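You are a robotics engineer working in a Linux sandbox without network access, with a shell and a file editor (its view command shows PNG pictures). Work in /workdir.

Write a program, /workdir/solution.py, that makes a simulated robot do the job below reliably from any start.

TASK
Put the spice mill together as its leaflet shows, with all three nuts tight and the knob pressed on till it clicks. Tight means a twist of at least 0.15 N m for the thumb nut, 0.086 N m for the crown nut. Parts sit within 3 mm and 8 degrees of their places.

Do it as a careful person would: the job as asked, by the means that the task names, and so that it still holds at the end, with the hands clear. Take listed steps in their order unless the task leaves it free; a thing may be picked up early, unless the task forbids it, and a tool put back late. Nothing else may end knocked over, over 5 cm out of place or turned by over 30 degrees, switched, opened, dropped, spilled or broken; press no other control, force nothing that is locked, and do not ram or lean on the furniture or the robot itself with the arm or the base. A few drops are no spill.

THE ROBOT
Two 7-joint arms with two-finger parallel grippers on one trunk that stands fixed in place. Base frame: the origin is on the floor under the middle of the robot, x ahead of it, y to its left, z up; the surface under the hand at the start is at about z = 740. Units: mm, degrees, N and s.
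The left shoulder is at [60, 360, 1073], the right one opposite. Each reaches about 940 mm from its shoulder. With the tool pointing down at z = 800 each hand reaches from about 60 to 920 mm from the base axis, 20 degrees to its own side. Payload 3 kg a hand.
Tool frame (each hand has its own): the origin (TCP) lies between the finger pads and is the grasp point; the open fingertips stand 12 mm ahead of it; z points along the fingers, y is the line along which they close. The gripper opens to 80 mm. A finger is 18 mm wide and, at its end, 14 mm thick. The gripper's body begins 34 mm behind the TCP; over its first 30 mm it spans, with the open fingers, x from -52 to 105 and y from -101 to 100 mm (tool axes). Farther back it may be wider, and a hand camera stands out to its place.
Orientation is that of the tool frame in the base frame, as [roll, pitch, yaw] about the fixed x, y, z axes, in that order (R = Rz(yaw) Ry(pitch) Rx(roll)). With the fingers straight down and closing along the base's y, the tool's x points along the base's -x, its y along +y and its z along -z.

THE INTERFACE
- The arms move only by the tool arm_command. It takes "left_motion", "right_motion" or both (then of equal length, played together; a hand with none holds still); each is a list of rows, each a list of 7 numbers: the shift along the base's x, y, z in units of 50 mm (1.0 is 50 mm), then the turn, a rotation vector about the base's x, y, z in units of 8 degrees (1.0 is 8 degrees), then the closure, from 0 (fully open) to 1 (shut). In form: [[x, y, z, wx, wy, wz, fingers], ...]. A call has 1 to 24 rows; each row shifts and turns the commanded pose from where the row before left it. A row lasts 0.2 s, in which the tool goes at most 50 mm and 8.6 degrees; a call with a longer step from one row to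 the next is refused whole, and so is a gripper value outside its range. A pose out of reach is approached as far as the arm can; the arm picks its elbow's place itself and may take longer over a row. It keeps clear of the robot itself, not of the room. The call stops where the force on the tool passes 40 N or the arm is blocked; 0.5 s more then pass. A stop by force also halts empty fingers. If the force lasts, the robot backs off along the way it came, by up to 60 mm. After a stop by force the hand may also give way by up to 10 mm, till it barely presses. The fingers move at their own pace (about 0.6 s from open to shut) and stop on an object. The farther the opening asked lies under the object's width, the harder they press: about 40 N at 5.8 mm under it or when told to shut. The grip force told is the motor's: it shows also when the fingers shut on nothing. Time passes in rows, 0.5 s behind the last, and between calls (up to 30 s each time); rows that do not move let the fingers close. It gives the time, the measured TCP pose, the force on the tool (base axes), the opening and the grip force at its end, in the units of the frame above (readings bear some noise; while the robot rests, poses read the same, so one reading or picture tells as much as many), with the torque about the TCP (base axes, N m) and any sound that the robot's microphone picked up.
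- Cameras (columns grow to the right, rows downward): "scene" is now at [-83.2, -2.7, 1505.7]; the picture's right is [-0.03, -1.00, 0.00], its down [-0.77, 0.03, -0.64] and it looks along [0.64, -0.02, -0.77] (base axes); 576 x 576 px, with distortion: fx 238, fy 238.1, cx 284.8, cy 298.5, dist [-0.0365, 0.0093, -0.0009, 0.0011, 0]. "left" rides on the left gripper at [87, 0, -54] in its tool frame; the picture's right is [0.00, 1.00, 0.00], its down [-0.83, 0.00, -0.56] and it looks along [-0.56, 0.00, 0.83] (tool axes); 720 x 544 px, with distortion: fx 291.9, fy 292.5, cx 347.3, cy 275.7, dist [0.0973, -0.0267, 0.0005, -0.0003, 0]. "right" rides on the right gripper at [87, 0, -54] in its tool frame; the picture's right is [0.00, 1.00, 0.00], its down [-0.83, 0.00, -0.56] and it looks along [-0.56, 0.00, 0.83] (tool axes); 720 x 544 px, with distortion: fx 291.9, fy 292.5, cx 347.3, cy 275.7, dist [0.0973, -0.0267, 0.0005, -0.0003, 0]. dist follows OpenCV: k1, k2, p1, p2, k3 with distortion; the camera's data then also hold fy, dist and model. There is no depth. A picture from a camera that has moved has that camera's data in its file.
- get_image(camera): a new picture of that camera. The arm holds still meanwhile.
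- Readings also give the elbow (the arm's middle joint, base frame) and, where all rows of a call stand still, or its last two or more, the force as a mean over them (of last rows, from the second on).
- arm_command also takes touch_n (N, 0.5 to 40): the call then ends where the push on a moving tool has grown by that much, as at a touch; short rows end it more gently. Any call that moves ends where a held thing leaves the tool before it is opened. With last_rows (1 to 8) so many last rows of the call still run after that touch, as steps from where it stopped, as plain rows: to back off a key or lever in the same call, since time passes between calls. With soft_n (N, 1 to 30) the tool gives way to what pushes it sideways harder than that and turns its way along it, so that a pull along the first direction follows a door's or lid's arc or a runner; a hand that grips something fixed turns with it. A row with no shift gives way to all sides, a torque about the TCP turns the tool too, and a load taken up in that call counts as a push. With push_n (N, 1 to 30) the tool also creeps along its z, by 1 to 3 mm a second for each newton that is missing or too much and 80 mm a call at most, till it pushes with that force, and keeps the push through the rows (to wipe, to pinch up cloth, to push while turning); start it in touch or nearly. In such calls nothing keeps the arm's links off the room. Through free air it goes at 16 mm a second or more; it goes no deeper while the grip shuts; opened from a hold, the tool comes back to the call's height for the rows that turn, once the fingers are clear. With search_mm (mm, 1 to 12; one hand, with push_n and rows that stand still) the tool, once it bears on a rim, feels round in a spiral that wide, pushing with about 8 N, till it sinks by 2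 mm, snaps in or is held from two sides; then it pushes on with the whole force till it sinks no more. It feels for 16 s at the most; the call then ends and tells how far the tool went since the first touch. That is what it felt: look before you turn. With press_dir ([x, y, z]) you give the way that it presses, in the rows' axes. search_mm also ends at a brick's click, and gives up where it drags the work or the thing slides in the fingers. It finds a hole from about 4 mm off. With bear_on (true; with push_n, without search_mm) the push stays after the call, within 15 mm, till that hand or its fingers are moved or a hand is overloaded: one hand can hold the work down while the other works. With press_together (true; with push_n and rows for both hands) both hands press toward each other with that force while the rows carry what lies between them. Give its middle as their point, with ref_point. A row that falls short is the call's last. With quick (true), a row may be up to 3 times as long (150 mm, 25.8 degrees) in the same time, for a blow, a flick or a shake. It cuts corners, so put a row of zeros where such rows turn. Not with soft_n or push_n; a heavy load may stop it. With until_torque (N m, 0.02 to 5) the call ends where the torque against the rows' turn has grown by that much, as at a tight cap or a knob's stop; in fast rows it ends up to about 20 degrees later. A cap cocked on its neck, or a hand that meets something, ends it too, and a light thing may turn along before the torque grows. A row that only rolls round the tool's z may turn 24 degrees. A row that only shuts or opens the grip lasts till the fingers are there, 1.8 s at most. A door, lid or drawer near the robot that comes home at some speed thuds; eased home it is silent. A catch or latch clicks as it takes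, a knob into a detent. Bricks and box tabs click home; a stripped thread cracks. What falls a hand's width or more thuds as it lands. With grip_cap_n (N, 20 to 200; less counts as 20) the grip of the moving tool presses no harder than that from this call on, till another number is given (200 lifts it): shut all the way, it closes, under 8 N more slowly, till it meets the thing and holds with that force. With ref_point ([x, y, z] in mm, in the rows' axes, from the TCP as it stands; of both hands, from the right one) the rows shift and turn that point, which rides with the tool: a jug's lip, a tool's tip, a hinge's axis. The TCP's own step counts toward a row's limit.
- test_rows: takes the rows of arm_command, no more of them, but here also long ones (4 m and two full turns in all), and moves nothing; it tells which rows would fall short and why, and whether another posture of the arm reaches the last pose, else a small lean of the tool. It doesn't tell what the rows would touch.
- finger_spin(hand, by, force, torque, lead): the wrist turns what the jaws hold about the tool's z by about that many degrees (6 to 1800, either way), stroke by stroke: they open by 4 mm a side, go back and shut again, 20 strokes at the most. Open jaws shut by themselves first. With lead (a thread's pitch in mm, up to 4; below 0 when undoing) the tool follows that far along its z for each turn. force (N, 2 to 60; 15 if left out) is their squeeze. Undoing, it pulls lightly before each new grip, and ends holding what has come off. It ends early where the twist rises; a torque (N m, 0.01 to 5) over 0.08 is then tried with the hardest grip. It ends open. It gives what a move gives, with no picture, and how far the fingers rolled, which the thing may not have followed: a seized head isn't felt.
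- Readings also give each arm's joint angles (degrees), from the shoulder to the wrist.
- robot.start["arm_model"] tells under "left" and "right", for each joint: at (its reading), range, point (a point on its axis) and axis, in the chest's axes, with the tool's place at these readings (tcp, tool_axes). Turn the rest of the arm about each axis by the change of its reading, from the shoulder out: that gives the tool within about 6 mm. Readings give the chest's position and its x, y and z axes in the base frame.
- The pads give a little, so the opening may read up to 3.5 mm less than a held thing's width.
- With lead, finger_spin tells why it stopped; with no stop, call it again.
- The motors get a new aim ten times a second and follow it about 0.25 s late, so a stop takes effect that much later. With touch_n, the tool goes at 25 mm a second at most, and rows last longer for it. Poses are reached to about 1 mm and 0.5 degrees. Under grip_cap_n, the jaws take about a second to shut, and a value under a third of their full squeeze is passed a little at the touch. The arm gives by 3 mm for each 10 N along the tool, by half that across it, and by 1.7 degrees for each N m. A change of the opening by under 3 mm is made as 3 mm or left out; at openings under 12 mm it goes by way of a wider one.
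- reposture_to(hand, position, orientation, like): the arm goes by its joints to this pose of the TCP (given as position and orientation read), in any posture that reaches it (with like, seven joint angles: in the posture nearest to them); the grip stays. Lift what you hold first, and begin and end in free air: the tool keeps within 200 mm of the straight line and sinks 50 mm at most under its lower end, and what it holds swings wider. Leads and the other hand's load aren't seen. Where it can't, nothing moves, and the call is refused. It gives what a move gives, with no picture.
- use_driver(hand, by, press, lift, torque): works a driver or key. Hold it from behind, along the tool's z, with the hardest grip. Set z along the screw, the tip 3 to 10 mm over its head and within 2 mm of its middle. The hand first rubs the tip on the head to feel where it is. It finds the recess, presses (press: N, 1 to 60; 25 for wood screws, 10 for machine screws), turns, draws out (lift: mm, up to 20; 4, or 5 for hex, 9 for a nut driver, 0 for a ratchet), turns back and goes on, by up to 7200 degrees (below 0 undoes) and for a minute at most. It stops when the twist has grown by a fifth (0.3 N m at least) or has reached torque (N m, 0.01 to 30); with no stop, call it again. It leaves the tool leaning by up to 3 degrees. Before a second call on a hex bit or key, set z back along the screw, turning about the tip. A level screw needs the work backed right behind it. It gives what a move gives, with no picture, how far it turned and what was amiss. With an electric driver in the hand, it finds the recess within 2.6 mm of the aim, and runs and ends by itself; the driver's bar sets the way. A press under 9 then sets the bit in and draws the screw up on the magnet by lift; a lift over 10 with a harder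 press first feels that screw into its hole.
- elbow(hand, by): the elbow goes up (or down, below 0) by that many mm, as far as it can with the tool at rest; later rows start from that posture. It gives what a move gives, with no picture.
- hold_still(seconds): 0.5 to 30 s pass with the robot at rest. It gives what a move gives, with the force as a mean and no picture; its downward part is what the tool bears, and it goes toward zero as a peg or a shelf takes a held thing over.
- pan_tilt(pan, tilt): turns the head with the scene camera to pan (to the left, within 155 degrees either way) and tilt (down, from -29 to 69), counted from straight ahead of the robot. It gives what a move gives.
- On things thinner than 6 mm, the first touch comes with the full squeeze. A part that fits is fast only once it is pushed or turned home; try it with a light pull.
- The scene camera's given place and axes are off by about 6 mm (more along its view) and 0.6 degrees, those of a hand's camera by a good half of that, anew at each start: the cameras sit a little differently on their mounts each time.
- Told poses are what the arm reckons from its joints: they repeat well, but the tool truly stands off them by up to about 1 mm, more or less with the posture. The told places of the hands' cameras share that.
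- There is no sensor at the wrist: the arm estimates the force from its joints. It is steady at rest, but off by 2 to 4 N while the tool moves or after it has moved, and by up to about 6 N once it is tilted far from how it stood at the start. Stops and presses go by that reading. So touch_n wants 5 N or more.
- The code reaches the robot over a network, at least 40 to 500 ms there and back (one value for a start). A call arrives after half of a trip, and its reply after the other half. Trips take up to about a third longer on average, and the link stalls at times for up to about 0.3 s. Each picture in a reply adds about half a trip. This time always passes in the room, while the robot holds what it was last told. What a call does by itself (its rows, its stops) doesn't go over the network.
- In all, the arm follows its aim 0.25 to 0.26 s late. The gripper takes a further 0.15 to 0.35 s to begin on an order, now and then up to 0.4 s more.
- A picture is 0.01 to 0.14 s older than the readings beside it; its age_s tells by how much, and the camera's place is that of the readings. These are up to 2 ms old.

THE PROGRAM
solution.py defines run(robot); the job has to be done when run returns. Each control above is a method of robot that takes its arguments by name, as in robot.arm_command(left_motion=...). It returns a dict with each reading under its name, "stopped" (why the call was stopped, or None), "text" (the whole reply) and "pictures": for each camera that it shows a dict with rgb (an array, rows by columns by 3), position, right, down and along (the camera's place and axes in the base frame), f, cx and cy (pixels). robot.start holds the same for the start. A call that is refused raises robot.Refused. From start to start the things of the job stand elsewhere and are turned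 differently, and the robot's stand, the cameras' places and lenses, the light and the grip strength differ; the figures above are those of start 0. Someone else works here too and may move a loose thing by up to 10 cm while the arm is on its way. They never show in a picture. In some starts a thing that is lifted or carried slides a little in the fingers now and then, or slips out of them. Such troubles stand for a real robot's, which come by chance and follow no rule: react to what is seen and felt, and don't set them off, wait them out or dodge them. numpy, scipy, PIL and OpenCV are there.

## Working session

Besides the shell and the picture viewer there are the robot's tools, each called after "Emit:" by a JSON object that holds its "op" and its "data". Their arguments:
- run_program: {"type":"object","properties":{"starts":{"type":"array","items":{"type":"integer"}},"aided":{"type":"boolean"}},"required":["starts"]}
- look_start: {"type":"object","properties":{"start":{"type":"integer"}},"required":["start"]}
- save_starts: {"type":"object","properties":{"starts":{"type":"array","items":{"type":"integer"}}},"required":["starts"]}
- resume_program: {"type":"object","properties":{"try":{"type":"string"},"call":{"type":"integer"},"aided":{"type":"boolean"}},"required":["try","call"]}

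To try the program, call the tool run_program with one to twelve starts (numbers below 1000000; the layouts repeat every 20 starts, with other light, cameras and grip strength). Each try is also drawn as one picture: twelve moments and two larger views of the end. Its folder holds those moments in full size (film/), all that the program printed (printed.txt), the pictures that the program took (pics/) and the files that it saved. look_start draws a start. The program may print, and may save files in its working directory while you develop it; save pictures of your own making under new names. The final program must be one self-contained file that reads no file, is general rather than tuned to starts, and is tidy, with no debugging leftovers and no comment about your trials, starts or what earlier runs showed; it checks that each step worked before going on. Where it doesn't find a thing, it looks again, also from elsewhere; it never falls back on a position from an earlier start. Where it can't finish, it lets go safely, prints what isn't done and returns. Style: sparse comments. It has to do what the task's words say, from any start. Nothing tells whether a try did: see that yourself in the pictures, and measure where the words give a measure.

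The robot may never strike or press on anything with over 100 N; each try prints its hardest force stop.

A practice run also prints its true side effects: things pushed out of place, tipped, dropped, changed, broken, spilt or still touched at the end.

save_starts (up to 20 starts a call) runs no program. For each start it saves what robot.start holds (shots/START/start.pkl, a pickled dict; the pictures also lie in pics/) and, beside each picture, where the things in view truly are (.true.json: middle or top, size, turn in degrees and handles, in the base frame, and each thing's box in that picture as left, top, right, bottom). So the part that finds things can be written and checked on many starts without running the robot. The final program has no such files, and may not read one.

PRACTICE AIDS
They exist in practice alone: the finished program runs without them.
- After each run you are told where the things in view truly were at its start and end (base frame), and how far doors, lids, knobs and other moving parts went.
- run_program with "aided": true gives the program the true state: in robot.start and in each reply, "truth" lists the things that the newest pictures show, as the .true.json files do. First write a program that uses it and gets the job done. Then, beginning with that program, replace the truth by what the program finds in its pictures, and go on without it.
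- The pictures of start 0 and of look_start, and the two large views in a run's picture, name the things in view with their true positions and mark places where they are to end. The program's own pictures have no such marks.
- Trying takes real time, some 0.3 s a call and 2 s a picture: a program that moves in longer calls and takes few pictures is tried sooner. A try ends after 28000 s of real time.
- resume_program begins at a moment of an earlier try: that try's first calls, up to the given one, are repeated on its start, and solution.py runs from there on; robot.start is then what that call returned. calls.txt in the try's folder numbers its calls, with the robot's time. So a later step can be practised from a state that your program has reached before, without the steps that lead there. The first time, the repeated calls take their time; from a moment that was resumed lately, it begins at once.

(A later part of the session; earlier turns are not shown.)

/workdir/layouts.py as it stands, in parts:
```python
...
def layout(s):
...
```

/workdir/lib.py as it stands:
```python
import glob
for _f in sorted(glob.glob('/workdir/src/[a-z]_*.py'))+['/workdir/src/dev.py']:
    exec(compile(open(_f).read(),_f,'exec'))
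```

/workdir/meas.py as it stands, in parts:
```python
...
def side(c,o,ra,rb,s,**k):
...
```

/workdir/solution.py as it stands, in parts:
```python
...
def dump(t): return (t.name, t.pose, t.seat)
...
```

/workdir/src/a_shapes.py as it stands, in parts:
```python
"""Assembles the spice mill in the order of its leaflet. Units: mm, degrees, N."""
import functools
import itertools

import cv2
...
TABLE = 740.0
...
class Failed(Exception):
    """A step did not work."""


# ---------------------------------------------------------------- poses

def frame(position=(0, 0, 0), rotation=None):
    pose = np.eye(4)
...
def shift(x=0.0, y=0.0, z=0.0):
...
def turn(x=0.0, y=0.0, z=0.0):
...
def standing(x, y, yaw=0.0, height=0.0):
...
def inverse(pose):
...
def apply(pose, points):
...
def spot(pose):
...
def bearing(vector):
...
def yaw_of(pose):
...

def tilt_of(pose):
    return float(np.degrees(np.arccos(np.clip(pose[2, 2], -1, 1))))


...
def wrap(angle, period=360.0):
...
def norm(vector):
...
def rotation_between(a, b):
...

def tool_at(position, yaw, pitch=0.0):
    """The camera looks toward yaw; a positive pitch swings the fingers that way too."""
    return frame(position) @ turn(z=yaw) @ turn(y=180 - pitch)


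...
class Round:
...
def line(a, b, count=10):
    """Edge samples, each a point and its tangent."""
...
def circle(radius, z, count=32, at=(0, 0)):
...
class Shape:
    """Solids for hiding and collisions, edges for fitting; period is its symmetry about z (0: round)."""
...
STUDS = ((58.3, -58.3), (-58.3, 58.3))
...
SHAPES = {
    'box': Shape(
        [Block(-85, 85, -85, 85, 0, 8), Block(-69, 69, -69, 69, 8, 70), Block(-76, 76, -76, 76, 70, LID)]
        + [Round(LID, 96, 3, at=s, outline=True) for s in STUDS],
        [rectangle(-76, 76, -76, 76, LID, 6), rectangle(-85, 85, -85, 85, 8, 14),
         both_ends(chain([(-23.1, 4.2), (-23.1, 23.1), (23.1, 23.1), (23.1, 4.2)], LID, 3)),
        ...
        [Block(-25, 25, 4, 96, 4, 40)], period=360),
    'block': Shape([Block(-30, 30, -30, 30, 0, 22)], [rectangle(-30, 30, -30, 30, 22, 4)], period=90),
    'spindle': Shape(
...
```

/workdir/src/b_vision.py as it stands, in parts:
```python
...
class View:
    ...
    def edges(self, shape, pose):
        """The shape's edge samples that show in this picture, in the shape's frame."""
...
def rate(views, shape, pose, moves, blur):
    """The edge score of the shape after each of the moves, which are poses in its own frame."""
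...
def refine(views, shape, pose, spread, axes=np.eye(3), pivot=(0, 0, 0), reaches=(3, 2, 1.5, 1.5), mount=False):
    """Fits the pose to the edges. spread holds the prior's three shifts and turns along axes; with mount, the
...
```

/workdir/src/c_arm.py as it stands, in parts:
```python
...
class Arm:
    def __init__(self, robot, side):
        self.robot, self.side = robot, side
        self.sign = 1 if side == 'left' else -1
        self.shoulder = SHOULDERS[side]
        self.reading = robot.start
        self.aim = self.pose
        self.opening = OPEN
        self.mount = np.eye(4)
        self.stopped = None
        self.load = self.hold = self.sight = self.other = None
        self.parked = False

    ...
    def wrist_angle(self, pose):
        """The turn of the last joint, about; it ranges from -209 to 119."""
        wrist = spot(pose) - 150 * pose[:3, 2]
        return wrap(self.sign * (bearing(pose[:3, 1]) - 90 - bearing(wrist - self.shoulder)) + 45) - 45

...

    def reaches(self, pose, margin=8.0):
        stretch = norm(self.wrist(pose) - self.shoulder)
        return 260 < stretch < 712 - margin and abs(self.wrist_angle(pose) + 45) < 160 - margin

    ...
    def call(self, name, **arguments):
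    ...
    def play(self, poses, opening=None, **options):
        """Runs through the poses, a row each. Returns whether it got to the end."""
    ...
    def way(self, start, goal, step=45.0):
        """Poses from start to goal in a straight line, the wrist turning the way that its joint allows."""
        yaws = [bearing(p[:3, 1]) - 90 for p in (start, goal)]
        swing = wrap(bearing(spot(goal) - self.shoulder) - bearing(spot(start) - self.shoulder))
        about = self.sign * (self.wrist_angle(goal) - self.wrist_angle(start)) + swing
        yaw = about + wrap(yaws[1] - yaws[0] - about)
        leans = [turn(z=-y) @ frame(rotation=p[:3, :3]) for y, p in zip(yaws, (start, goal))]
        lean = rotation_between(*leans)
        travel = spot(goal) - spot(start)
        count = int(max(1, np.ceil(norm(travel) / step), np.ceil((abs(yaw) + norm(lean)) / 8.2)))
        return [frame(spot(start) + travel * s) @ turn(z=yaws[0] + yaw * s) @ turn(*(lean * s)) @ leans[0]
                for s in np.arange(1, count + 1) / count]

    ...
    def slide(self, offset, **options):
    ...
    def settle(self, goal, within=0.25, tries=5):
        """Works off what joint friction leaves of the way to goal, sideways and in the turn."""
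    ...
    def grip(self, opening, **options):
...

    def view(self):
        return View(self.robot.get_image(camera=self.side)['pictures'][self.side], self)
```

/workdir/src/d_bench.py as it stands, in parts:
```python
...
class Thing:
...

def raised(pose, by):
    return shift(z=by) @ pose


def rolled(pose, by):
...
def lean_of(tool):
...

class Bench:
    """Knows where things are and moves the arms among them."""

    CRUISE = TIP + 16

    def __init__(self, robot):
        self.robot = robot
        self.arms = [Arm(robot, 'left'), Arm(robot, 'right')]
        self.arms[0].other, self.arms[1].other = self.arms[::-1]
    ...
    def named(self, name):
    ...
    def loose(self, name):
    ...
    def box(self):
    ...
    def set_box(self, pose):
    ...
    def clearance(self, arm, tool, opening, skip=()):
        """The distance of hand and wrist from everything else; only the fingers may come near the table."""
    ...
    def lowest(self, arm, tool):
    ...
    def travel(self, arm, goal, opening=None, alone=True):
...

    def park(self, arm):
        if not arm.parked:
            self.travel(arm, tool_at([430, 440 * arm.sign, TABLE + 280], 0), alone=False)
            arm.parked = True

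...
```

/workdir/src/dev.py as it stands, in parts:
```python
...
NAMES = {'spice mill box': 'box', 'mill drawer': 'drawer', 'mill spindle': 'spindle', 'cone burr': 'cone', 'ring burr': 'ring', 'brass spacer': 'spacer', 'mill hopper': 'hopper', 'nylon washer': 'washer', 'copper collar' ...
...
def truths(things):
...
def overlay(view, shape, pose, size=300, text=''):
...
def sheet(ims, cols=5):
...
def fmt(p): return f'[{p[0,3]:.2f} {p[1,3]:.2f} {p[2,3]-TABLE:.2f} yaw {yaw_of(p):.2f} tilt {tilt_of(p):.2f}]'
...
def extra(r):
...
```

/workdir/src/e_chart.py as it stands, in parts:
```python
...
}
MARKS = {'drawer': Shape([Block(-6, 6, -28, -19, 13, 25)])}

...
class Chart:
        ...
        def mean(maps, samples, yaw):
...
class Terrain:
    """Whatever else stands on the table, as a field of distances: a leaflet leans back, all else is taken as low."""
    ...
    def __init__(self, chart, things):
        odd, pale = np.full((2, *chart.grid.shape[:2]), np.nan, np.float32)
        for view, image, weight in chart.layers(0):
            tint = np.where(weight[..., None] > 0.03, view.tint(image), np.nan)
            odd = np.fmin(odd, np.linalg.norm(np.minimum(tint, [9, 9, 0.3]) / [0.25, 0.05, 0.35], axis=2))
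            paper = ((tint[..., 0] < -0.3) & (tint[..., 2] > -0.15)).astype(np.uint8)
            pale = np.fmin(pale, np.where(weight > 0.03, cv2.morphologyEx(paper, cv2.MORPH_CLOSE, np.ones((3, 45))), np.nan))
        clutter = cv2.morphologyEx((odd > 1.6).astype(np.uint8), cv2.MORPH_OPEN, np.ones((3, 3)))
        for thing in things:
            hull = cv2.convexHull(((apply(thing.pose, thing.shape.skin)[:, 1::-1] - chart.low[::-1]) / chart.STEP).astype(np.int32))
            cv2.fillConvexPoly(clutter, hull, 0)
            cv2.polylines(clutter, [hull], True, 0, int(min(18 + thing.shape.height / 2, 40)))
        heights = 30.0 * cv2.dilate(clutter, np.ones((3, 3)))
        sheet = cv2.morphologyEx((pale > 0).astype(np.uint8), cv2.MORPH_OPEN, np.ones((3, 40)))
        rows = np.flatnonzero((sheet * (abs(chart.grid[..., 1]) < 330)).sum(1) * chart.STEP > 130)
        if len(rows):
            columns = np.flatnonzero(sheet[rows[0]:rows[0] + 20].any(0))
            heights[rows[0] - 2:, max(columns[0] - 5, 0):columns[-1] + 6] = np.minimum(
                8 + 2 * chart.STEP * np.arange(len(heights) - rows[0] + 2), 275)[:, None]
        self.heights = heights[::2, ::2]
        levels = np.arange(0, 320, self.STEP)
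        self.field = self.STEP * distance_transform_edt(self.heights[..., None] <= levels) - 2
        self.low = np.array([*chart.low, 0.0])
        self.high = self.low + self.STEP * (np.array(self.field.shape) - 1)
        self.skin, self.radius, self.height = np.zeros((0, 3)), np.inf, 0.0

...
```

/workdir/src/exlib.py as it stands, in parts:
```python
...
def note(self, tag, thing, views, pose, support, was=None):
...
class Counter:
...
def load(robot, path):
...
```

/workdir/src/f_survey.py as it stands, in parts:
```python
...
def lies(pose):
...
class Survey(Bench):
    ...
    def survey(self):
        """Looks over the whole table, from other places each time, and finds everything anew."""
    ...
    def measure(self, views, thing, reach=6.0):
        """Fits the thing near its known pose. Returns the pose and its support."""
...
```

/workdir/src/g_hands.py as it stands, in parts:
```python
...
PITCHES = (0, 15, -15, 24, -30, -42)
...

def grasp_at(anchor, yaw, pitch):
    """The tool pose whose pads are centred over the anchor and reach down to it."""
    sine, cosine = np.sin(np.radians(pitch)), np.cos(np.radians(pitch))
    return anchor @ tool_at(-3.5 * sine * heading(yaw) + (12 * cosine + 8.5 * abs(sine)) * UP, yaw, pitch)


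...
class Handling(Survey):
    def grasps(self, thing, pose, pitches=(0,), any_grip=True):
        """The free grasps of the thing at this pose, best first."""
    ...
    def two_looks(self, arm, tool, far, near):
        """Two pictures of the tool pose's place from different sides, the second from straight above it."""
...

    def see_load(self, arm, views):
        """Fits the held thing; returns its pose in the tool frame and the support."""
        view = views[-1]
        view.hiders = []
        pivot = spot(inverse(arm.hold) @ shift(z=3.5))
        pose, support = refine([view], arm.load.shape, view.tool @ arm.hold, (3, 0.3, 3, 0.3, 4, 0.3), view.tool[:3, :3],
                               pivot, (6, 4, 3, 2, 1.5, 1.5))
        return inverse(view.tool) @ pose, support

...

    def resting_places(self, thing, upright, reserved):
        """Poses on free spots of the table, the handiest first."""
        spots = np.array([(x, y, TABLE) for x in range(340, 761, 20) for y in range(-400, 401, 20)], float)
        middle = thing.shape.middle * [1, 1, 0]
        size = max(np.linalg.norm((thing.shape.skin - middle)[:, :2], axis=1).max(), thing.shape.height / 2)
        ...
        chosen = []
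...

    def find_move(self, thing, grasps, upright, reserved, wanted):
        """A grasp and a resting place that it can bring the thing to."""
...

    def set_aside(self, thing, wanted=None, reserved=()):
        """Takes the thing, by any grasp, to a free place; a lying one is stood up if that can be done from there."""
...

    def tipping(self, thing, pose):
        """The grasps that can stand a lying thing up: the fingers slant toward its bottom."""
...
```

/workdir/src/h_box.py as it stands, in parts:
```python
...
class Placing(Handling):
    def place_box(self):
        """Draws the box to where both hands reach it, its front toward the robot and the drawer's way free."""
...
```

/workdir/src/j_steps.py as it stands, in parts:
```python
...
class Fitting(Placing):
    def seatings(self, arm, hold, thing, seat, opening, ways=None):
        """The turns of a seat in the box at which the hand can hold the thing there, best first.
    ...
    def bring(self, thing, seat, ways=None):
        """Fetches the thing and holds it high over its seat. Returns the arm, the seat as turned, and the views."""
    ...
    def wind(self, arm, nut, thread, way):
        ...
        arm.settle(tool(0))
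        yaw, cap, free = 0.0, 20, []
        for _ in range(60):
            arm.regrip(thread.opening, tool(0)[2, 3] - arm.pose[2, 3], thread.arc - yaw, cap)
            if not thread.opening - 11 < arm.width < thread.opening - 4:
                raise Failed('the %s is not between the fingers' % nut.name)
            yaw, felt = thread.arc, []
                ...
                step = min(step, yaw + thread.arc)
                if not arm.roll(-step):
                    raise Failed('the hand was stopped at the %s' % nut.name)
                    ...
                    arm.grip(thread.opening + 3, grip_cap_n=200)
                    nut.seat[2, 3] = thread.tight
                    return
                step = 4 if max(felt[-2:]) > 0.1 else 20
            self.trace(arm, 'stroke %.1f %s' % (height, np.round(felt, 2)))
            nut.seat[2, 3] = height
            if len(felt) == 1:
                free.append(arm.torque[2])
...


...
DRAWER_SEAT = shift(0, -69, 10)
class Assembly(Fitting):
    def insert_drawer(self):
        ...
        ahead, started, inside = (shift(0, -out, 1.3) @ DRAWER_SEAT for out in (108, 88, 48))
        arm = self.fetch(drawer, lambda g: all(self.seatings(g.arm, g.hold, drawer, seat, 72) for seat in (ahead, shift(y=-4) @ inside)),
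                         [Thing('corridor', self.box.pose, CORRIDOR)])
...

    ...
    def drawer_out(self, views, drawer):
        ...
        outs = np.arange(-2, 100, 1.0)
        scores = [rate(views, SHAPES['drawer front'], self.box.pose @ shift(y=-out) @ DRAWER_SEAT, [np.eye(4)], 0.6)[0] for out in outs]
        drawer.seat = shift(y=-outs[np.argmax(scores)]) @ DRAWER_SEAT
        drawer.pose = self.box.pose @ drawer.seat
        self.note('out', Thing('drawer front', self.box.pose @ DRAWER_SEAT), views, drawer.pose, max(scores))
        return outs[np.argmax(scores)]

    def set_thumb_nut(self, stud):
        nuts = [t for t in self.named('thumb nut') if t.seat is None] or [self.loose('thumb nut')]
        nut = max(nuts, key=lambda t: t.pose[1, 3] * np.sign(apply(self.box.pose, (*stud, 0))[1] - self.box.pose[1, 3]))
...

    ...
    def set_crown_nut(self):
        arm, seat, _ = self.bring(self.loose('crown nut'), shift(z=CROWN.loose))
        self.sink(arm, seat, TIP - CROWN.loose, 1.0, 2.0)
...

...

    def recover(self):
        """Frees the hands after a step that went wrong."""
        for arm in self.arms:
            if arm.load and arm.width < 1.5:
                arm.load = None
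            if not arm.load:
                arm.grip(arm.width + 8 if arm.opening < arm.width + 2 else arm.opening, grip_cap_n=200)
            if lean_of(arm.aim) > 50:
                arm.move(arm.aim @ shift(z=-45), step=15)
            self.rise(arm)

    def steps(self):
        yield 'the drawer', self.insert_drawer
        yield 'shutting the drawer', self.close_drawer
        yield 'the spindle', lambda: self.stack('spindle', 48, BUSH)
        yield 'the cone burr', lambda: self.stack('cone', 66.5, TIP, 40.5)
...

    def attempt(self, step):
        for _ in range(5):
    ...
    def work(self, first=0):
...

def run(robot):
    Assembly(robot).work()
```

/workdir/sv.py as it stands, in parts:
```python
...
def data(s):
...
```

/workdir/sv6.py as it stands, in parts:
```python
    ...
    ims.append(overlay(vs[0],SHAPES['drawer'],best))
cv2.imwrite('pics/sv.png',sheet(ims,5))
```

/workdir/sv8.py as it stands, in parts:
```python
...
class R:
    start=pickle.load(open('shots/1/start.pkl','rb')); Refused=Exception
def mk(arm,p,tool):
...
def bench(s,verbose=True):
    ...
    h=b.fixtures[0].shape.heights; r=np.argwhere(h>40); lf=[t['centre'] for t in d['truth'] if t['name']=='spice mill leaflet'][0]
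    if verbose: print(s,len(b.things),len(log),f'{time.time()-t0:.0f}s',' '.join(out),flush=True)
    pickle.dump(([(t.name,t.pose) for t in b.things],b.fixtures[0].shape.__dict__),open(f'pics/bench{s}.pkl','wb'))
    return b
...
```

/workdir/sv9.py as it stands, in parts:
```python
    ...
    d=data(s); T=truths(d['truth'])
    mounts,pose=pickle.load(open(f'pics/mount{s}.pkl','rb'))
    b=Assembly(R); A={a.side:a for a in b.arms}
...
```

```bash
cd /workdir && python3 - <<'EOF'
def edit(p, *pairs):
    s=open(p).read()
    for a,b in pairs:
        assert s.count(a)>=1,(p,a)
        s=s.replace(a,b)
    open(p,'w').write(s)
edit('src/a_shapes.py',
("import functools\nimport itertools\n","import collections\nimport functools\nimport heapq\nimport itertools\n"),
("def tilt_of(pose):","def facing(tool):\n    return bearing(tool[:3, 1]) - 90\n\n\ndef tilt_of(pose):"),
("    'block': Shape(","""    'drawer knob': Shape([Round(0, 10, 4, outline=True), Round(10, 21, 9, outline=True)], [circle(9, 10.5, 24), circle(8.6, 20.5, 24)]),
    'block': Shape("""),
('''    """A step did not work."""
''','''    """A step did not work."""


class Undone(Failed):
    """The step before has to be done again."""
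'''))
edit('src/c_arm.py',
("self.load = self.hold = self.sight = self.other = None","self.other = None\n        self.load = self.grasp = self.hold = self.sight = self.origin = None"),
("bearing(pose[:3, 1]) - 90 - bearing(wrist","facing(pose) - bearing(wrist"),
("yaws = [bearing(p[:3, 1]) - 90 for p in (start, goal)]","yaws = [facing(start), facing(goal)]"),
("def reaches(self, pose, margin=8.0):","def reaches(self, pose, margin=8.0, roll=0.0):"),
("abs(self.wrist_angle(pose) + 45) < 160 - margin","abs(self.wrist_angle(pose) + 45) + roll < 160 - min(margin, 8)"),
("    def view(self):",'''    def check_grip(self):
        if self.width < self.grasp.span / 2:
            raise Failed('the %s has left the fingers' % self.load.name)

    def rolls(self, start, by):
        return [rolled(start, by * share) for share in np.linspace(0, 1, int(abs(by) / 22) + 2)[1:]]

    def regrip(self, opening, drop, roll, cap):
        """Opens, sinks, rolls back and shuts again."""
        poses = [self.aim, raised(self.aim, -drop)]
        poses += self.rolls(poses[-1], roll)
        self.opening = opening
        rows = self.rows(self.aim, poses) + [[0.0] * 6 + [1.0]]
        self.call('arm_command', **{self.side + '_motion': rows}, grip_cap_n=cap)
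        self.aim, self.opening = self.pose if self.stopped else poses[-1], 0.0

    def view(self):'''))
s=open('src/d_bench.py').read()
a=s.index("def raised("); b=s.index("class Bench")
helpers=s[a:b]; s=s[:a]+s[b:]
s=s.replace("    def park(self, arm):",'''    def rise(self, arm):
        """Lifts the hand clear of everything."""
        height = self.CRUISE + 10 - self.lowest(arm, arm.aim)
        if height > 0:
            arm.slide([0, 0, height], step=25)

    def park(self, arm):''')
open('src/d_bench.py','w').write(s)
edit('src/a_shapes.py',("def tool_at(",helpers+"def tool_at("))

s=open('src/g_hands.py').read()
a=s.index("    def see_load"); b=s.index("    def resting_places")
s=s[:a]+'''    def see_load(self, arm, view):
        """Fits the held thing; returns its pose in the tool frame and the support."""
        view.hiders = []
        pivot = spot(inverse(arm.hold) @ shift(z=3.5))
        spread = (3, 0.3, 3, 0.3, 4, 3 if arm.load.name in ('ring', 'hopper') else 0.3)
        pose, support = refine([view], arm.load.shape, view.tool @ arm.hold, spread, view.tool[:3, :3], pivot, (6, 4, 3, 2, 1.5, 1.5))
        self.note('held', arm.load, [view], pose, support, view.tool @ arm.hold)
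        return inverse(view.tool) @ pose, support

    def pick(self, thing, grasp):
        """Returns the arm that holds the thing, or None if a closer look has called for another grasp."""
        arm = grasp.arm
        arm.opening = grasp.opening
        tool = thing.pose @ inverse(grasp.hold)
        top = self.CRUISE - self.lowest(arm, tool)
        views = list(self.two_looks(arm, tool, (top, top + 30), (45, 70, 100, top)))
        pose, support = self.measure(views, thing)
        self.note('found', thing, views, pose, support)
        if support < 0.4:
            raise Failed('the %s is not where it was' % thing.name)
        thing.pose = pose
        planned, tool = tool, pose @ inverse(grasp.hold)
        if abs(wrap(facing(tool) - facing(planned))) > 15 or self.clearance(arm, tool, grasp.opening, [thing]) < 0.5:
            return None
        over = raised(tool, min(thing.shape.height + 4 - self.lowest(arm, tool), arm.aim[2, 3] - tool[2, 3]))
        arm.move(raised(tool, arm.aim[2, 3] - tool[2, 3]), over, step=20)
        if not arm.move(tool, touch_n=10):
            raise Failed('the hand met something at the %s' % thing.name)
        arm.settle(tool)
        if abs(arm.grip(0) - grasp.span + 1) > 3:
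            raise Failed('the %s is not in the fingers' % thing.name)
        arm.load, arm.grasp, arm.origin, arm.hold = thing, grasp, pose, inverse(arm.pose) @ pose
        arm.hold[1, 3] = grasp.hold[1, 3]
        arm.sight = inverse(arm.hold) @ self.see_load(arm, arm.view())[0]
        if not arm.slide([0, 0, 30], step=10):
            raise Failed('the %s could not be lifted' % thing.name)
        return arm

    def check_load(self, arm, views):
        """Follows a slide of the held thing in the fingers, where all views show one."""
        arm.check_grip()
        holds = [self.see_load(arm, view)[0] @ inverse(arm.sight) for view in views]
        skin = arm.load.shape.skin
        if min(np.linalg.norm(apply(hold, skin) - apply(arm.hold, skin), axis=1).mean() for hold in holds) > 2:
            self.trace(arm, 'SLID')
            arm.hold = holds[-1]

    def let_go(self, arm, extra=12.0):
        thing = arm.load
        thing.pose = arm.pose @ arm.hold
        arm.grip(arm.width + extra)
        arm.load = None
        arm.slide([0, 0, max(thing.pose[2, 3] - TABLE + thing.shape.height + 12 - self.lowest(arm, arm.aim), 20)], step=15)

    def put_down(self, arm, pose):
        thing = arm.load
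        self.travel(arm, raised(pose @ inverse(arm.hold), 45))
        self.check_load(arm, [arm.view()])
        arm.slide([0, 0, pose[2, 3] - (arm.pose @ arm.hold)[2, 3] - 0.5], touch_n=6)
        arm.check_grip()
        short = (arm.pose @ arm.hold)[2, 3] - pose[2, 3]
        self.let_go(arm)
        thing.pose = pose
        if short > 4:
            raise Failed('the %s did not come down level' % thing.name)

'''+s[b:]
s=s.replace("for x in range(340, 761, 20) for y in range(-400, 401, 20)","for x in range(380, 781, 20) for y in range(-400, 281, 20)")
a=s.index("    def set_aside"); b=s.index("    def tipping")
s=s[:a]+'''    def plan_aside(self, thing, wanted=None, reserved=()):
        """A grasp and a free place to take the thing to; a lying one is stood up if that can be done from there."""
        wanted = wanted or (lambda pose: self.grasps(thing, pose, any_grip=False))
        reserved = list(reserved)
        move = None
        if lies(thing.pose):
            move = self.find_move(thing, self.tipping(thing, thing.pose), True, reserved, wanted)
            wanted = lambda pose: self.tipping(thing, pose)
        for pitches in (PITCHES[:1], PITCHES[1:3], PITCHES[3:]):
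            move = move or self.find_move(thing, self.grasps(thing, thing.pose, pitches)[:12], not lies(thing.pose), reserved, wanted)
        return move

    def carry(self, thing, grasp, pose):
        self.trace(grasp.arm, 'carry %s to %s pitch %.0f' % (thing.name, spot(pose)[:2], lean_of(thing.pose @ inverse(grasp.hold))))
        if self.pick(thing, grasp):
            self.put_down(grasp.arm, pose)

    def fetch(self, thing, usable, reserved=()):
        """Picks the thing in a usable grasp, by way of another place if need be."""
        def best(pose):
            return None if lies(pose) else next(filter(usable, self.grasps(thing, pose, any_grip=False)), None)

        for _ in range(8):
            grasp = best(thing.pose)
            if not grasp:
                move = self.plan_aside(thing, best, reserved)
                if not move:
                    break
                self.carry(thing, *move)
            elif self.pick(thing, grasp):
                return grasp.arm
        raise Failed('there is no way to take the %s' % thing.name)

'''+s[b:]
s=s.replace("}\n\n\n\ndef grasp_at","}\n\n\ndef grasp_at")
open('src/g_hands.py','w').write(s)

edit('src/j_steps.py',
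("(ahead, shift(y=-4) @ inside)","(ahead, inside)"),
("""        yaw, cap, free = 0.0, 20, []
""","""        yaw, cap, free = 0.0, 20, []
"""),
("arm.regrip(thread.opening, tool(0)[2, 3] - arm.pose[2, 3], thread.arc - yaw, cap)","arm.regrip(thread.opening, nut.seat[2, 3] - height, thread.arc - yaw, cap)\n            nut.seat[2, 3] = height"),
("                raise Failed('the %s is not between the fingers' % nut.name)","                nut.seat = None\n                raise Undone('the %s is not between the fingers' % nut.name)"),
("if not arm.roll(-step):","if not arm.play(arm.rolls(arm.aim, -step)):"),
("            nut.seat[2, 3] = height\n            if len(felt) == 1:","            if len(felt) == 1:"),
("                    nut.seat[2, 3] = thread.tight\n","                    nut.seat[2, 3] = thread.tight\n                    nut.pose = self.box.pose @ nut.seat\n"),
("""        scores = [rate(views, SHAPES['drawer front'], self.box.pose @ shift(y=-out) @ DRAWER_SEAT, [np.eye(4)], 0.6)[0] for out in outs]
""","""        knob = self.box.pose @ DRAWER_SEAT @ shift(0, -8, 19) @ turn(x=90)
        scores = [rate(views, SHAPES['drawer knob'], knob @ shift(z=out), [np.eye(4)], 0.6)[0] for out in outs]
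"""),
("Thing('drawer front', self.box.pose @ DRAWER_SEAT), views, drawer.pose, max(scores))","Thing('drawer knob', knob), views, knob @ shift(z=outs[np.argmax(scores)]), max(scores))"),
)
s=open('src/j_steps.py').read()
a=s.index("    def recover("); b=s.index("    def steps(")
s=s[:a]+'''    def recover(self):
        """Frees the hands after a step that went wrong; what one still holds goes back where it was."""
        for arm in self.arms:
            if arm.load and arm.width < arm.grasp.span / 2:
                arm.load = None
            if not arm.load and arm.opening < 28:
                arm.grip(max(arm.width + 8, arm.opening), grip_cap_n=200)
            if not arm.load and lean_of(arm.aim) > 50:
                arm.move(arm.aim @ shift(z=-45), step=15)
            self.rise(arm)
        for arm in self.arms:
            if arm.load:
                self.put_down(arm, arm.origin)

'''+s[b:]
a=s.index("    def attempt("); b=s.index("def run(")
s=s[:a]+'''    def work(self, index=0, unsure=True):
        steps, failures = list(self.steps()), collections.Counter()
        while index < len(steps) and failures[index] < 5:
            try:
                if unsure:
                    self.recover()
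                    self.survey()
                    unsure = False
                steps[index][1]()
                self.note_step(index, steps[index][0])
                index += 1
            except (Failed, self.robot.Refused) as trouble:
                print('Trouble with %s: %s.' % (steps[index][0], trouble))
                self.note_trouble()
                failures[index] += 1
                index -= isinstance(trouble, Undone)
                unsure = True
        try:
            self.recover()
            for arm in self.arms:
                self.park(arm)
        except (Failed, self.robot.Refused) as trouble:
            print('The hands are not back at rest: %s.' % trouble)
        undone = ', '.join(name for name, _ in steps[index:])
        print('Not done: %s.' % undone if undone else 'The spice mill is put together.')


'''+s[b:]
open('src/j_steps.py','w').write(s)
EOF
cat > sv10.py <<'EOF'
from sv8 import *
ims=[]
for s in (23,33,22,29,20):
    d=data(s); T=truths(d['truth'])
    mounts,pose=pickle.load(open(f'pics/mount{s}.pkl','rb'))
    b=Assembly(R); A={a.side:a for a in b.arms}
    for a in b.arms: a.mount=mounts[a.side]
    views=[mk(A[sd],p,t) for sd,p,t in d['survey']+d['calib']]
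    q=[p for n,p in T if n=='drawer'][0]; k=q@shift(0,-8,19)@turn(x=90)
    for v in views: v.hiders=[(SHAPES['drawer'],q@shift(y=25)),(SHAPES['box'],pose)]
    vs=sorted((v for v in views if len(v.edges(SHAPES['drawer knob'],k))>25),key=lambda v:norm(spot(v.pose)-spot(k)))[:4]
    p,sup=refine(vs,SHAPES['drawer knob'],k,(3,3,3,.01,.01,.01)); print(spot(inverse(k)@p),sup)
    for v in (vs*4)[:4]: ims.append(overlay(v,SHAPES['drawer knob'],p))
cv2.imwrite('pics/sv.png',sheet(ims,5))
EOF
python3 sv10.py
```

```text
[ 0.51  1.08 -2.18] 0.71213698387146
[ 0.94  1.04 -1.06] 0.5851099491119385
[ 0.39  0.77 -2.86] 0.6187075972557068
[-0.46  1.43 -2.65] 0.7393582463264465
[-0.05  0.55 -2.7 ] 0.6485463380813599
```

View /workdir/pics/sv.png

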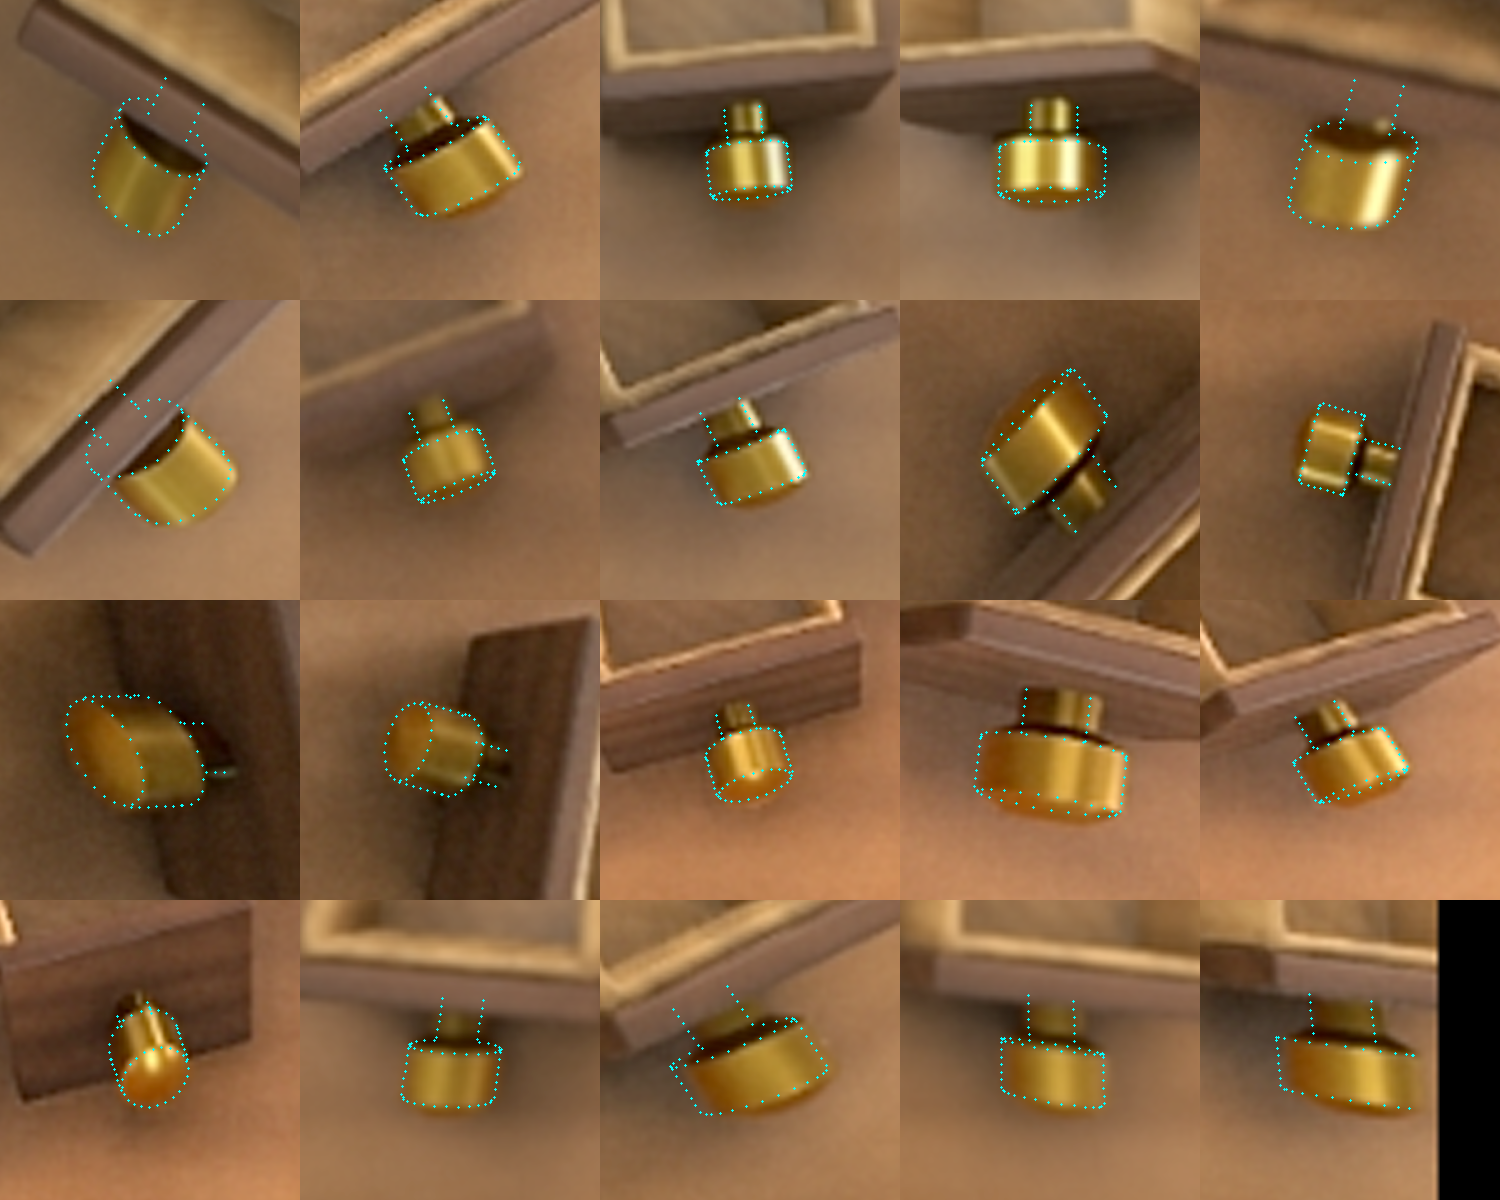

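```bash
cd /workdir && sed -i "s/'drawer knob': Shape(.*/'drawer knob': Shape([Round(0, 8, 3, outline=True), Round(8, 18, 9, outline=True)], [circle(9, 8, 24), circle(9, 18, 24)]),/" src/a_shapes.py && sed -i 's/shift(0, -8, 19) @ turn(x=90)/shift(0, -8, 20) @ turn(x=90)/' src/j_steps.py && sed -i "s/Block(-6, 6, -28, -19, 13, 25)/Block(-6, 6, -26, -16, 15, 28)/" src/e_chart.py
cat > src/exlib.py <<'EOF'
IMS = []; LOG = open('log.txt', 'w', buffering=1); TRUTH = {}
def log(*a): print(*a, file=LOG)
def show(view, shape, pose, text=''):
    IMS.append(overlay(view, shape, pose, size=220, text=f'{len(IMS)} {text}')); n = (len(IMS) - 1) // 40
    cv2.imwrite(f'sheet{n}.jpg', sheet(IMS[40 * n:], 8))
def note(self, tag, thing, views, pose, support, was=None):
    was = thing.pose if was is None else was; err = ''
    ts = [t for t in self.robot.truth if NAMES.get(t['name']) == thing.name]
    if ts:
        c = apply(pose, thing.shape.middle); t = min(ts, key=lambda t: norm(c - t['centre'])); err = f'ERR {(c - t["centre"]).round(1)} true yaw {t["yaw"]} tilt {t["tilt"]}'
    log(f'#{len(IMS)} c{self.robot.n} {tag} {thing.name} {fmt(pose)} d={spot(pose) - spot(was)} r={rotation_between(was, pose)} s={support:.2f} {err}')
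    if tag != 'spotted' or support < .5: show(views[-1], thing.shape, pose, f'{tag} {thing.name} {support:.2f}')
def trace(self, arm, tag):
    log(f'  c{self.robot.n} {tag} | t={arm.reading["time_s"]} {arm.side} p={(spot(arm.pose)-[0,0,TABLE]).round(1)} F={arm.force} w={arm.width}', (arm.stopped or '')[:70], [l[:150] for l in extra(arm.reading) if not l.startswith('stops so')] or '')
def note_step(self, index, name):
    log(f'=== done {index} {name} call {self.robot.n} t={self.arms[0].reading["time_s"]}'); save(self, f'step{index}')
def note_trouble(self):
    import traceback; log('!!! TROUBLE', ' < '.join(f'{f.name}:{f.lineno}' for f in traceback.extract_tb(sys.exc_info()[2])[::-1]), sys.exc_info()[1])
    for a in self.arms: trace(self, a, 'state')
    if hasattr(self, 'patience'):
        self.patience -= 1
        if self.patience < 0: raise SystemExit('out of patience')
import sys
Bench.note, Bench.trace, Bench.note_step, Bench.note_trouble = note, trace, note_step, note_trouble
class Counter:
    def __init__(self, robot, n=0): self.robot, self.n, self.start, self.Refused, self.truth = robot, n, robot.start, robot.Refused, []
    def __getattr__(self, k):
        f = getattr(self.robot, k)
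        def g(**a):
            self.n += 1; r = f(**a)
            if k == 'get_image': self.truth = r.get('truth') or []
            elif 'heard' in r['text'] or (r['stopped'] and 'as was asked' not in r['stopped']): log(f'  c{self.n} EVENT', (r['stopped'] or '')[:160], [l[:100] for l in extra(r)])
            return r
        return g
def save(b, name):
    d = dict(n=b.robot.n, things=[(t.name, t.pose, t.seat) for t in b.things], surveys=b.surveys, terrain=[(f.shape.heights, f.shape.low) for f in b.fixtures],
             arms=[(a.mount, a.opening, a.aim, a.parked) for a in b.arms])
    pickle.dump(d, open(name + '.pkl', 'wb'))
def load(robot, path):
    d = pickle.load(open('/workdir/runs/' + path + '.pkl', 'rb')); b = Assembly(Counter(robot, d['n'])); b.calibrated = True; b.surveys = d['surveys']
    for n, p, s in d['things']: t = Thing(n, p); t.seat = s; b.things.append(t)
    for a, (m, o, aim, parked) in zip(b.arms, d['arms']): a.mount, a.opening, a.aim, a.parked = m, o, aim, parked
    for h, low in d['terrain']: b.fixtures.append(terrain(h, low))
    return b
def terrain(h, low):
    t = Terrain.__new__(Terrain); t.heights, t.low = h, low
    t.field = 4 * distance_transform_edt(h[..., None] <= np.arange(0, 320, 4.)) - 2; t.high = low + 4 * (np.array(t.field.shape) - 1)
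    t.skin, t.radius, t.height, t.middle = np.zeros((0, 3)), np.inf, 0.0, low
    return Thing('clutter', standing(0, 0), t)
def run(robot):
    b = Assembly(Counter(robot)); b.patience = PATIENCE
    if LAST is not None: steps = list(b.steps())[:LAST]; b.steps = lambda: steps
    b.work()
PATIENCE, LAST = 4, None
EOF
sed -i 's/self.skin, self.radius, self.height = np.zeros((0, 3)), np.inf, 0.0/self.skin, self.radius, self.height, self.middle = np.zeros((0, 3)), np.inf, 0.0, self.low/' src/e_chart.py
cat > t4.py <<'EOF'
# offline planning test: whole job with faked motions
from lib import *
import sys, layouts
os.chdir('/tmp'); exec(open('/workdir/src/exlib.py').read()); os.chdir('/workdir')
class R:
    start=pickle.load(open('shots/1/start.pkl','rb')); Refused=Exception
def bench(s):
    b=Assembly(Counter(R))
    if os.path.exists(f'pics/bench{s+20}.pkl'):
        things,te=pickle.load(open(f'pics/bench{s+20}.pkl','rb')); b.fixtures=[terrain(te['heights'],te['low'])]
    else:
        things=sorted(truths(layouts.layout(s)),key=lambda t:t[0]!='box')
    b.things=[Thing(n,p) for n,p in things]; b.said=[]
    def pick(t,g):
        tool=t.pose@inverse(g.hold); a=g.arm; a.load,a.hold,a.grasp=t,g.hold,g; b.said.append(f'{t.name[:4]}{a.side[0].upper()}{lean_of(tool):.0f}'.replace('L0','L').replace('R0','R')); return a
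    def put(a,p): a.load.pose=p; a.load=None; b.said[-1]='('+b.said[-1]+')'
    def drag(a,path): b.said.append(f'DRAG{len(path)}{a.side[0]}[{path[-1][0,3]:.0f},{path[-1][1,3]:.0f},{yaw_of(path[-1]):.0f}]'); b.paths.append(path); b.set_box(path[-1])
    b.pick,b.put_down,b.drag_box=pick,put,drag; b.look_at_mill=lambda a,t:[]; b.paths=[]
    return b
def draw(b,im,col):
    px=lambda p:(int(220-p[1]*.44),int(330-(p[0]-280)*.44))
    for t in b.things:
        cv2.polylines(im,[cv2.convexHull(np.array([px(q) for q in apply(t.pose,t.shape.skin)]))],True,col,1)
    cv2.line(im,px(spot(b.box.pose)),px(apply(b.box.pose,(0,-208,0))),col,2)
    for path in b.paths: cv2.polylines(im,[np.array([px(spot(p)) for p in path])],False,(255,0,0),1)
ims=[]
for s in map(int,sys.argv[2:]):
    b=bench(s); t0=time.time(); im=np.full((330,440,3),255,np.uint8); draw(b,im,(170,170,170))
    try:
        b.place_box(); draw(b,im,(0,0,200)); b.said.append(f'{time.time()-t0:.0f}s|')
        d=b.loose('drawer'); a=b.fetch(d,lambda g:all(b.seatings(g.arm,g.hold,d,shift(0,-o,1.3)@DRAWER_SEAT,72) for o in (108,48)),[Thing('c',b.box.pose,CORRIDOR)]); a.load=None; d.seat=DRAWER_SEAT; b.set_box(b.box.pose)
        for n,seat,drop,ways in [('spindle',shift(z=48),0,None),('cone',shift(z=107),40.5,None),('ring',shift(z=99),29,None),('spacer',shift(z=99.5),13,None),('hopper',shift(z=78)@turn(z=-45),0,None)]+[('thumb nut',shift(*q,88),6.7,[(bearing(q)+180,50)]) for q in STUDS]+[('washer',shift(z=120),0,None),('collar',shift(z=125),0,None),('crank',shift(z=133.5),0,None),('crown nut',shift(z=145.7),4.4,None),('knob',shift(72,0,141),0,[(0,0),(180,0)])]:
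            if not b.named(n) or all(t.seat is not None for t in b.named(n)): continue
            t=b.loose(n); a,st,_=b.bring(t,seat,ways); a.load=None; t.seat=raised(st,-drop); b.set_box(b.box.pose)
    except Failed as e: b.said.append('FAILED '+str(e))
    print(s,' '.join(b.said),f'{time.time()-t0:.0f}s',flush=True); cv2.putText(im,str(s),(5,20),0,.6,(0,0,255),2); ims.append(im)
cv2.imwrite(f'pics/plan{sys.argv[1]}.png',sheet(ims,4))
EOF
(timeout 550 python3 t4.py a 0 1 2 3 4 5 6 7 8 9 > /tmp/a.txt 2>&1 & timeout 550 python3 t4.py b 10 11 12 13 14 15 16 17 18 19 > /tmp/b.txt 2>&1; wait); cat /tmp/a.txt /tmp/b.txt
```

```text
0 DRAG7r[618,-68,-83] 7s| drawR spinL coneL ringL spacL hoppL thumR thumL washL collL (cranR) cranR crowR (knobL30) knobR 12s
1 DRAG2l[659,42,-97] 7s| drawR spinL coneL ringL spacR hoppL thumR (thumR) thumL washR collR (cranR) cranR crowR (knobR30) knobL 14s
2 (knobR30) DRAG18l[630,-46,-89] 11s| drawR spinL coneL ringL spacL hoppL (thumR15) thumR FAILED there is no way to take the thumb nut 14s
3 DRAG15l[654,39,-92] 7s| drawR spinL coneL ringR spacR hoppL thumR (thumR) thumL washL collR cranR crowR FAILED there is no way to take the knob 12s
4 DRAG12r[605,-10,-85] 7s| drawR spinL coneL ringL spacL hoppL thumR (thumR) thumL washR collR cranR crowR (knobR30) knobR 13s
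5 (spacL15) DRAG25r[683,-3,-79] (washR) 17s| drawR spinL coneL ringL spacL hoppL thumR (thumR) thumL washR collL cranR crowR FAILED there is no way to take the knob 22s
6 DRAG3r[680,0,-90] (coneR) 11s| (drawR) drawR spinL coneR ringL spacL hoppL thumR thumL washL collR cranR crowR FAILED there is no way to take the knob 16s
7 DRAG14r[678,-5,-79] 7s| drawR spinL coneL ringL spacL hoppL thumR (thumR) thumL washL collL cranR crowR (knobR30) knobL 13s
8 DRAG5l[658,47,-92] DRAG5l[668,7,-84] (ringR) 16s| drawR spinL coneL ringR spacR hoppL thumR (thumR15) thumL washL collR FAILED there is no way to take the crank 21s
9 (ringL) DRAG7l[651,60,-90] 10s| drawR spinL coneL ringR spacL hoppL thumR thumL (washR24) washR collR cranR crowR (knobL30) knobR 19s
10 DRAG14l[587,-14,-83] 7s| drawR spinL coneL ringL spacL hoppL thumR thumL washR collL (cranL) cranR crowL (knobR30) knobR 12s
11 DRAG13l[672,25,-87] 7s| (drawL) drawL spinL coneL ringL spacR hoppL thumR thumL (washR42) washR collL (cranR) cranL crowR FAILED there is no way to take the knob 15s
12 DRAG25r[598,-118,-91] 7s| drawL spinL coneR ringL (spacL15) spacL hoppL thumR (thumR) thumL washL collR cranR crowR (knobR) (knobL30) knobL 14s
13 (drawR) DRAG21l[627,-84,-89] 11s| drawL spinL coneL ringL (spacR15) spacL hoppL (thumL) thumR (thumR) thumL washL collR cranL crowR (knobR30) knobL 18s
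14 DRAG23r[618,-100,-88] 7s| drawR spinR coneL ringL spacL hoppL (thumR15) thumR (thumR) thumL washR collR cranR crowR FAILED there is no way to take the knob 13s
15 (drawR) (coneR) (thumR) DRAG18l[620,-100,-90] 18s| drawL spinL coneL ringL (spacR24) spacL hoppL (thumR15) thumR thumL washR collL (cranR) cranL crowR FAILED there is no way to take the knob 23s
16 DRAG11r[655,-29,-86] 7s| drawR spinL coneL ringL (spacL42) spacL hoppL thumR (thumR) thumL washR collR cranR crowR (knobR30) knobR 13s
17 (thumR) DRAG7r[659,-46,-80] (washR) 13s| drawR spinL coneL ringL spacR hoppL thumR thumL washL collR (cranR15) cranR crowR (knobR30) knobL 17s
18 (collR) DRAG9l[672,28,-90] 9s| drawL spinL coneL ringL spacR hoppL thumR thumL washL collR cranL crowR (knobR) (knobL30) knobR 14s
19 DRAG4l[663,33,-89] 6s| drawR spinL coneL ringL (spacR15) spacL hoppL thumR (thumR) thumL washL collL cranR crowR (knobR30) knobL 13s
```

```bash
cd /workdir && cat > t5.py <<'EOF'
import sys; args=sys.argv[1:]; sys.argv=['','x']
src=open('t4.py').read(); exec(src[:src.index('ims=[]')])
for s,name in [a.split(':') for a in args]:
    b=bench(int(s)); b.place_box(); name=name.replace('_',' ')
    t=max(b.named(name),key=lambda t:t.pose[0,3]); b.things=[b.box,t]+b.named('block')
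    print(s,fmt(t.pose),'axis',bearing(-t.pose[:3,2]),'box',fmt(b.box.pose))
    for fx in (b.fixtures,[]):
        b.fixtures=fx; print('  ',[len(b.grasps(t,t.pose,(p,))) for p in PITCHES], len(b.tipping(t,t.pose)) if lies(t.pose) else '', bool(b.plan_aside(t)))
EOF
python3 t5.py 2:thumb_nut 3:knob 5:knob 6:knob 8:crank 11:knob 14:knob 15:knob
```

```text
2 [932.48 -273.83 -0.57 yaw 0.00 tilt 0.00] axis -53.584146968768394 box [630.34 -45.75 -0.83 yaw -89.30 tilt 0.00]
   [0, 0, 0, 0, 0, 0]  False
   [0, 0, 0, 0, 0, 0]  False
3 [736.27 -122.91 13.55 yaw -78.75 tilt 90.00] axis 101.54817933750363 box [654.01 38.94 0.93 yaw -91.54 tilt 0.00]
   [0, 0, 0, 0, 0, 0] 0 False
   [1, 1, 2, 1, 2, 1] 1 True
5 [771.06 -134.46 14.68 yaw 16.24 tilt 90.00] axis 18.318230076895883 box [682.69 -3.19 1.46 yaw -79.50 tilt 0.00]
   [0, 0, 0, 0, 0, 0] 0 False
   [0, 0, 0, 0, 0, 0] 0 False
6 [745.37 -154.46 13.34 yaw -133.15 tilt 90.00] axis -132.1840699762579 box [679.90 0.39 -0.10 yaw -90.06 tilt 0.00]
   [0, 0, 0, 0, 0, 0] 0 False
   [0, 0, 0, 0, 0, 0] 0 False
8 [685.06 -142.17 -0.84 yaw 35.06 tilt 0.00] axis 119.30944658047866 box [667.82 7.01 -0.15 yaw -84.15 tilt 0.00]
   [0, 0, 0, 0, 0, 0]  False
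   [0, 0, 1, 1, 1, 0]  True
11 [777.41 -105.21 14.02 yaw 152.63 tilt 90.00] axis -27.142815399799833 box [672.07 24.94 0.56 yaw -87.30 tilt 0.00]
   [0, 0, 1, 0, 0, 0] 0 True
   [0, 1, 1, 0, 0, 0] 0 True
14 [580.17 -239.25 13.00 yaw -18.00 tilt 90.00] axis -18.0 box [618.00 -100.00 0.00 yaw -88.00 tilt 0.00]
   [0, 0, 0, 0, 0, 0] 0 False
   [0, 0, 0, 0, 0, 0] 0 False
15 [881.02 -270.99 13.00 yaw 118.00 tilt 90.00] axis 118.00000000000001 box [620.00 -100.00 0.00 yaw -90.00 tilt 0.00]
   [0, 0, 0, 0, 0, 0] 0 False
   [0, 0, 0, 0, 0, 0] 0 False
```

```bash
cd /workdir && cat > sv11.py <<'EOF'
from lib import *
ims=[]
for s in range(20,32):
    things,te=pickle.load(open(f'pics/bench{s}.pkl','rb'))
    im=cv2.applyColorMap(np.clip(te['heights']*2,0,255).astype(np.uint8),cv2.COLORMAP_JET)
    for n,p in things: cv2.polylines(im,[cv2.convexHull(((apply(p,SHAPES[n].skin)[:,1::-1]-te['low'][1::-1])/4).astype(np.int32))],True,(255,255,255),1)
    im=cv2.resize(im[::-1,::-1],None,fx=1.4,fy=1.4); cv2.putText(im,str(s),(5,20),0,.6,(0,0,255),2); ims.append(im)
cv2.imwrite('pics/sv.png',sheet(ims,4))
EOF
python3 sv11.py
```

```text
(no output)
```

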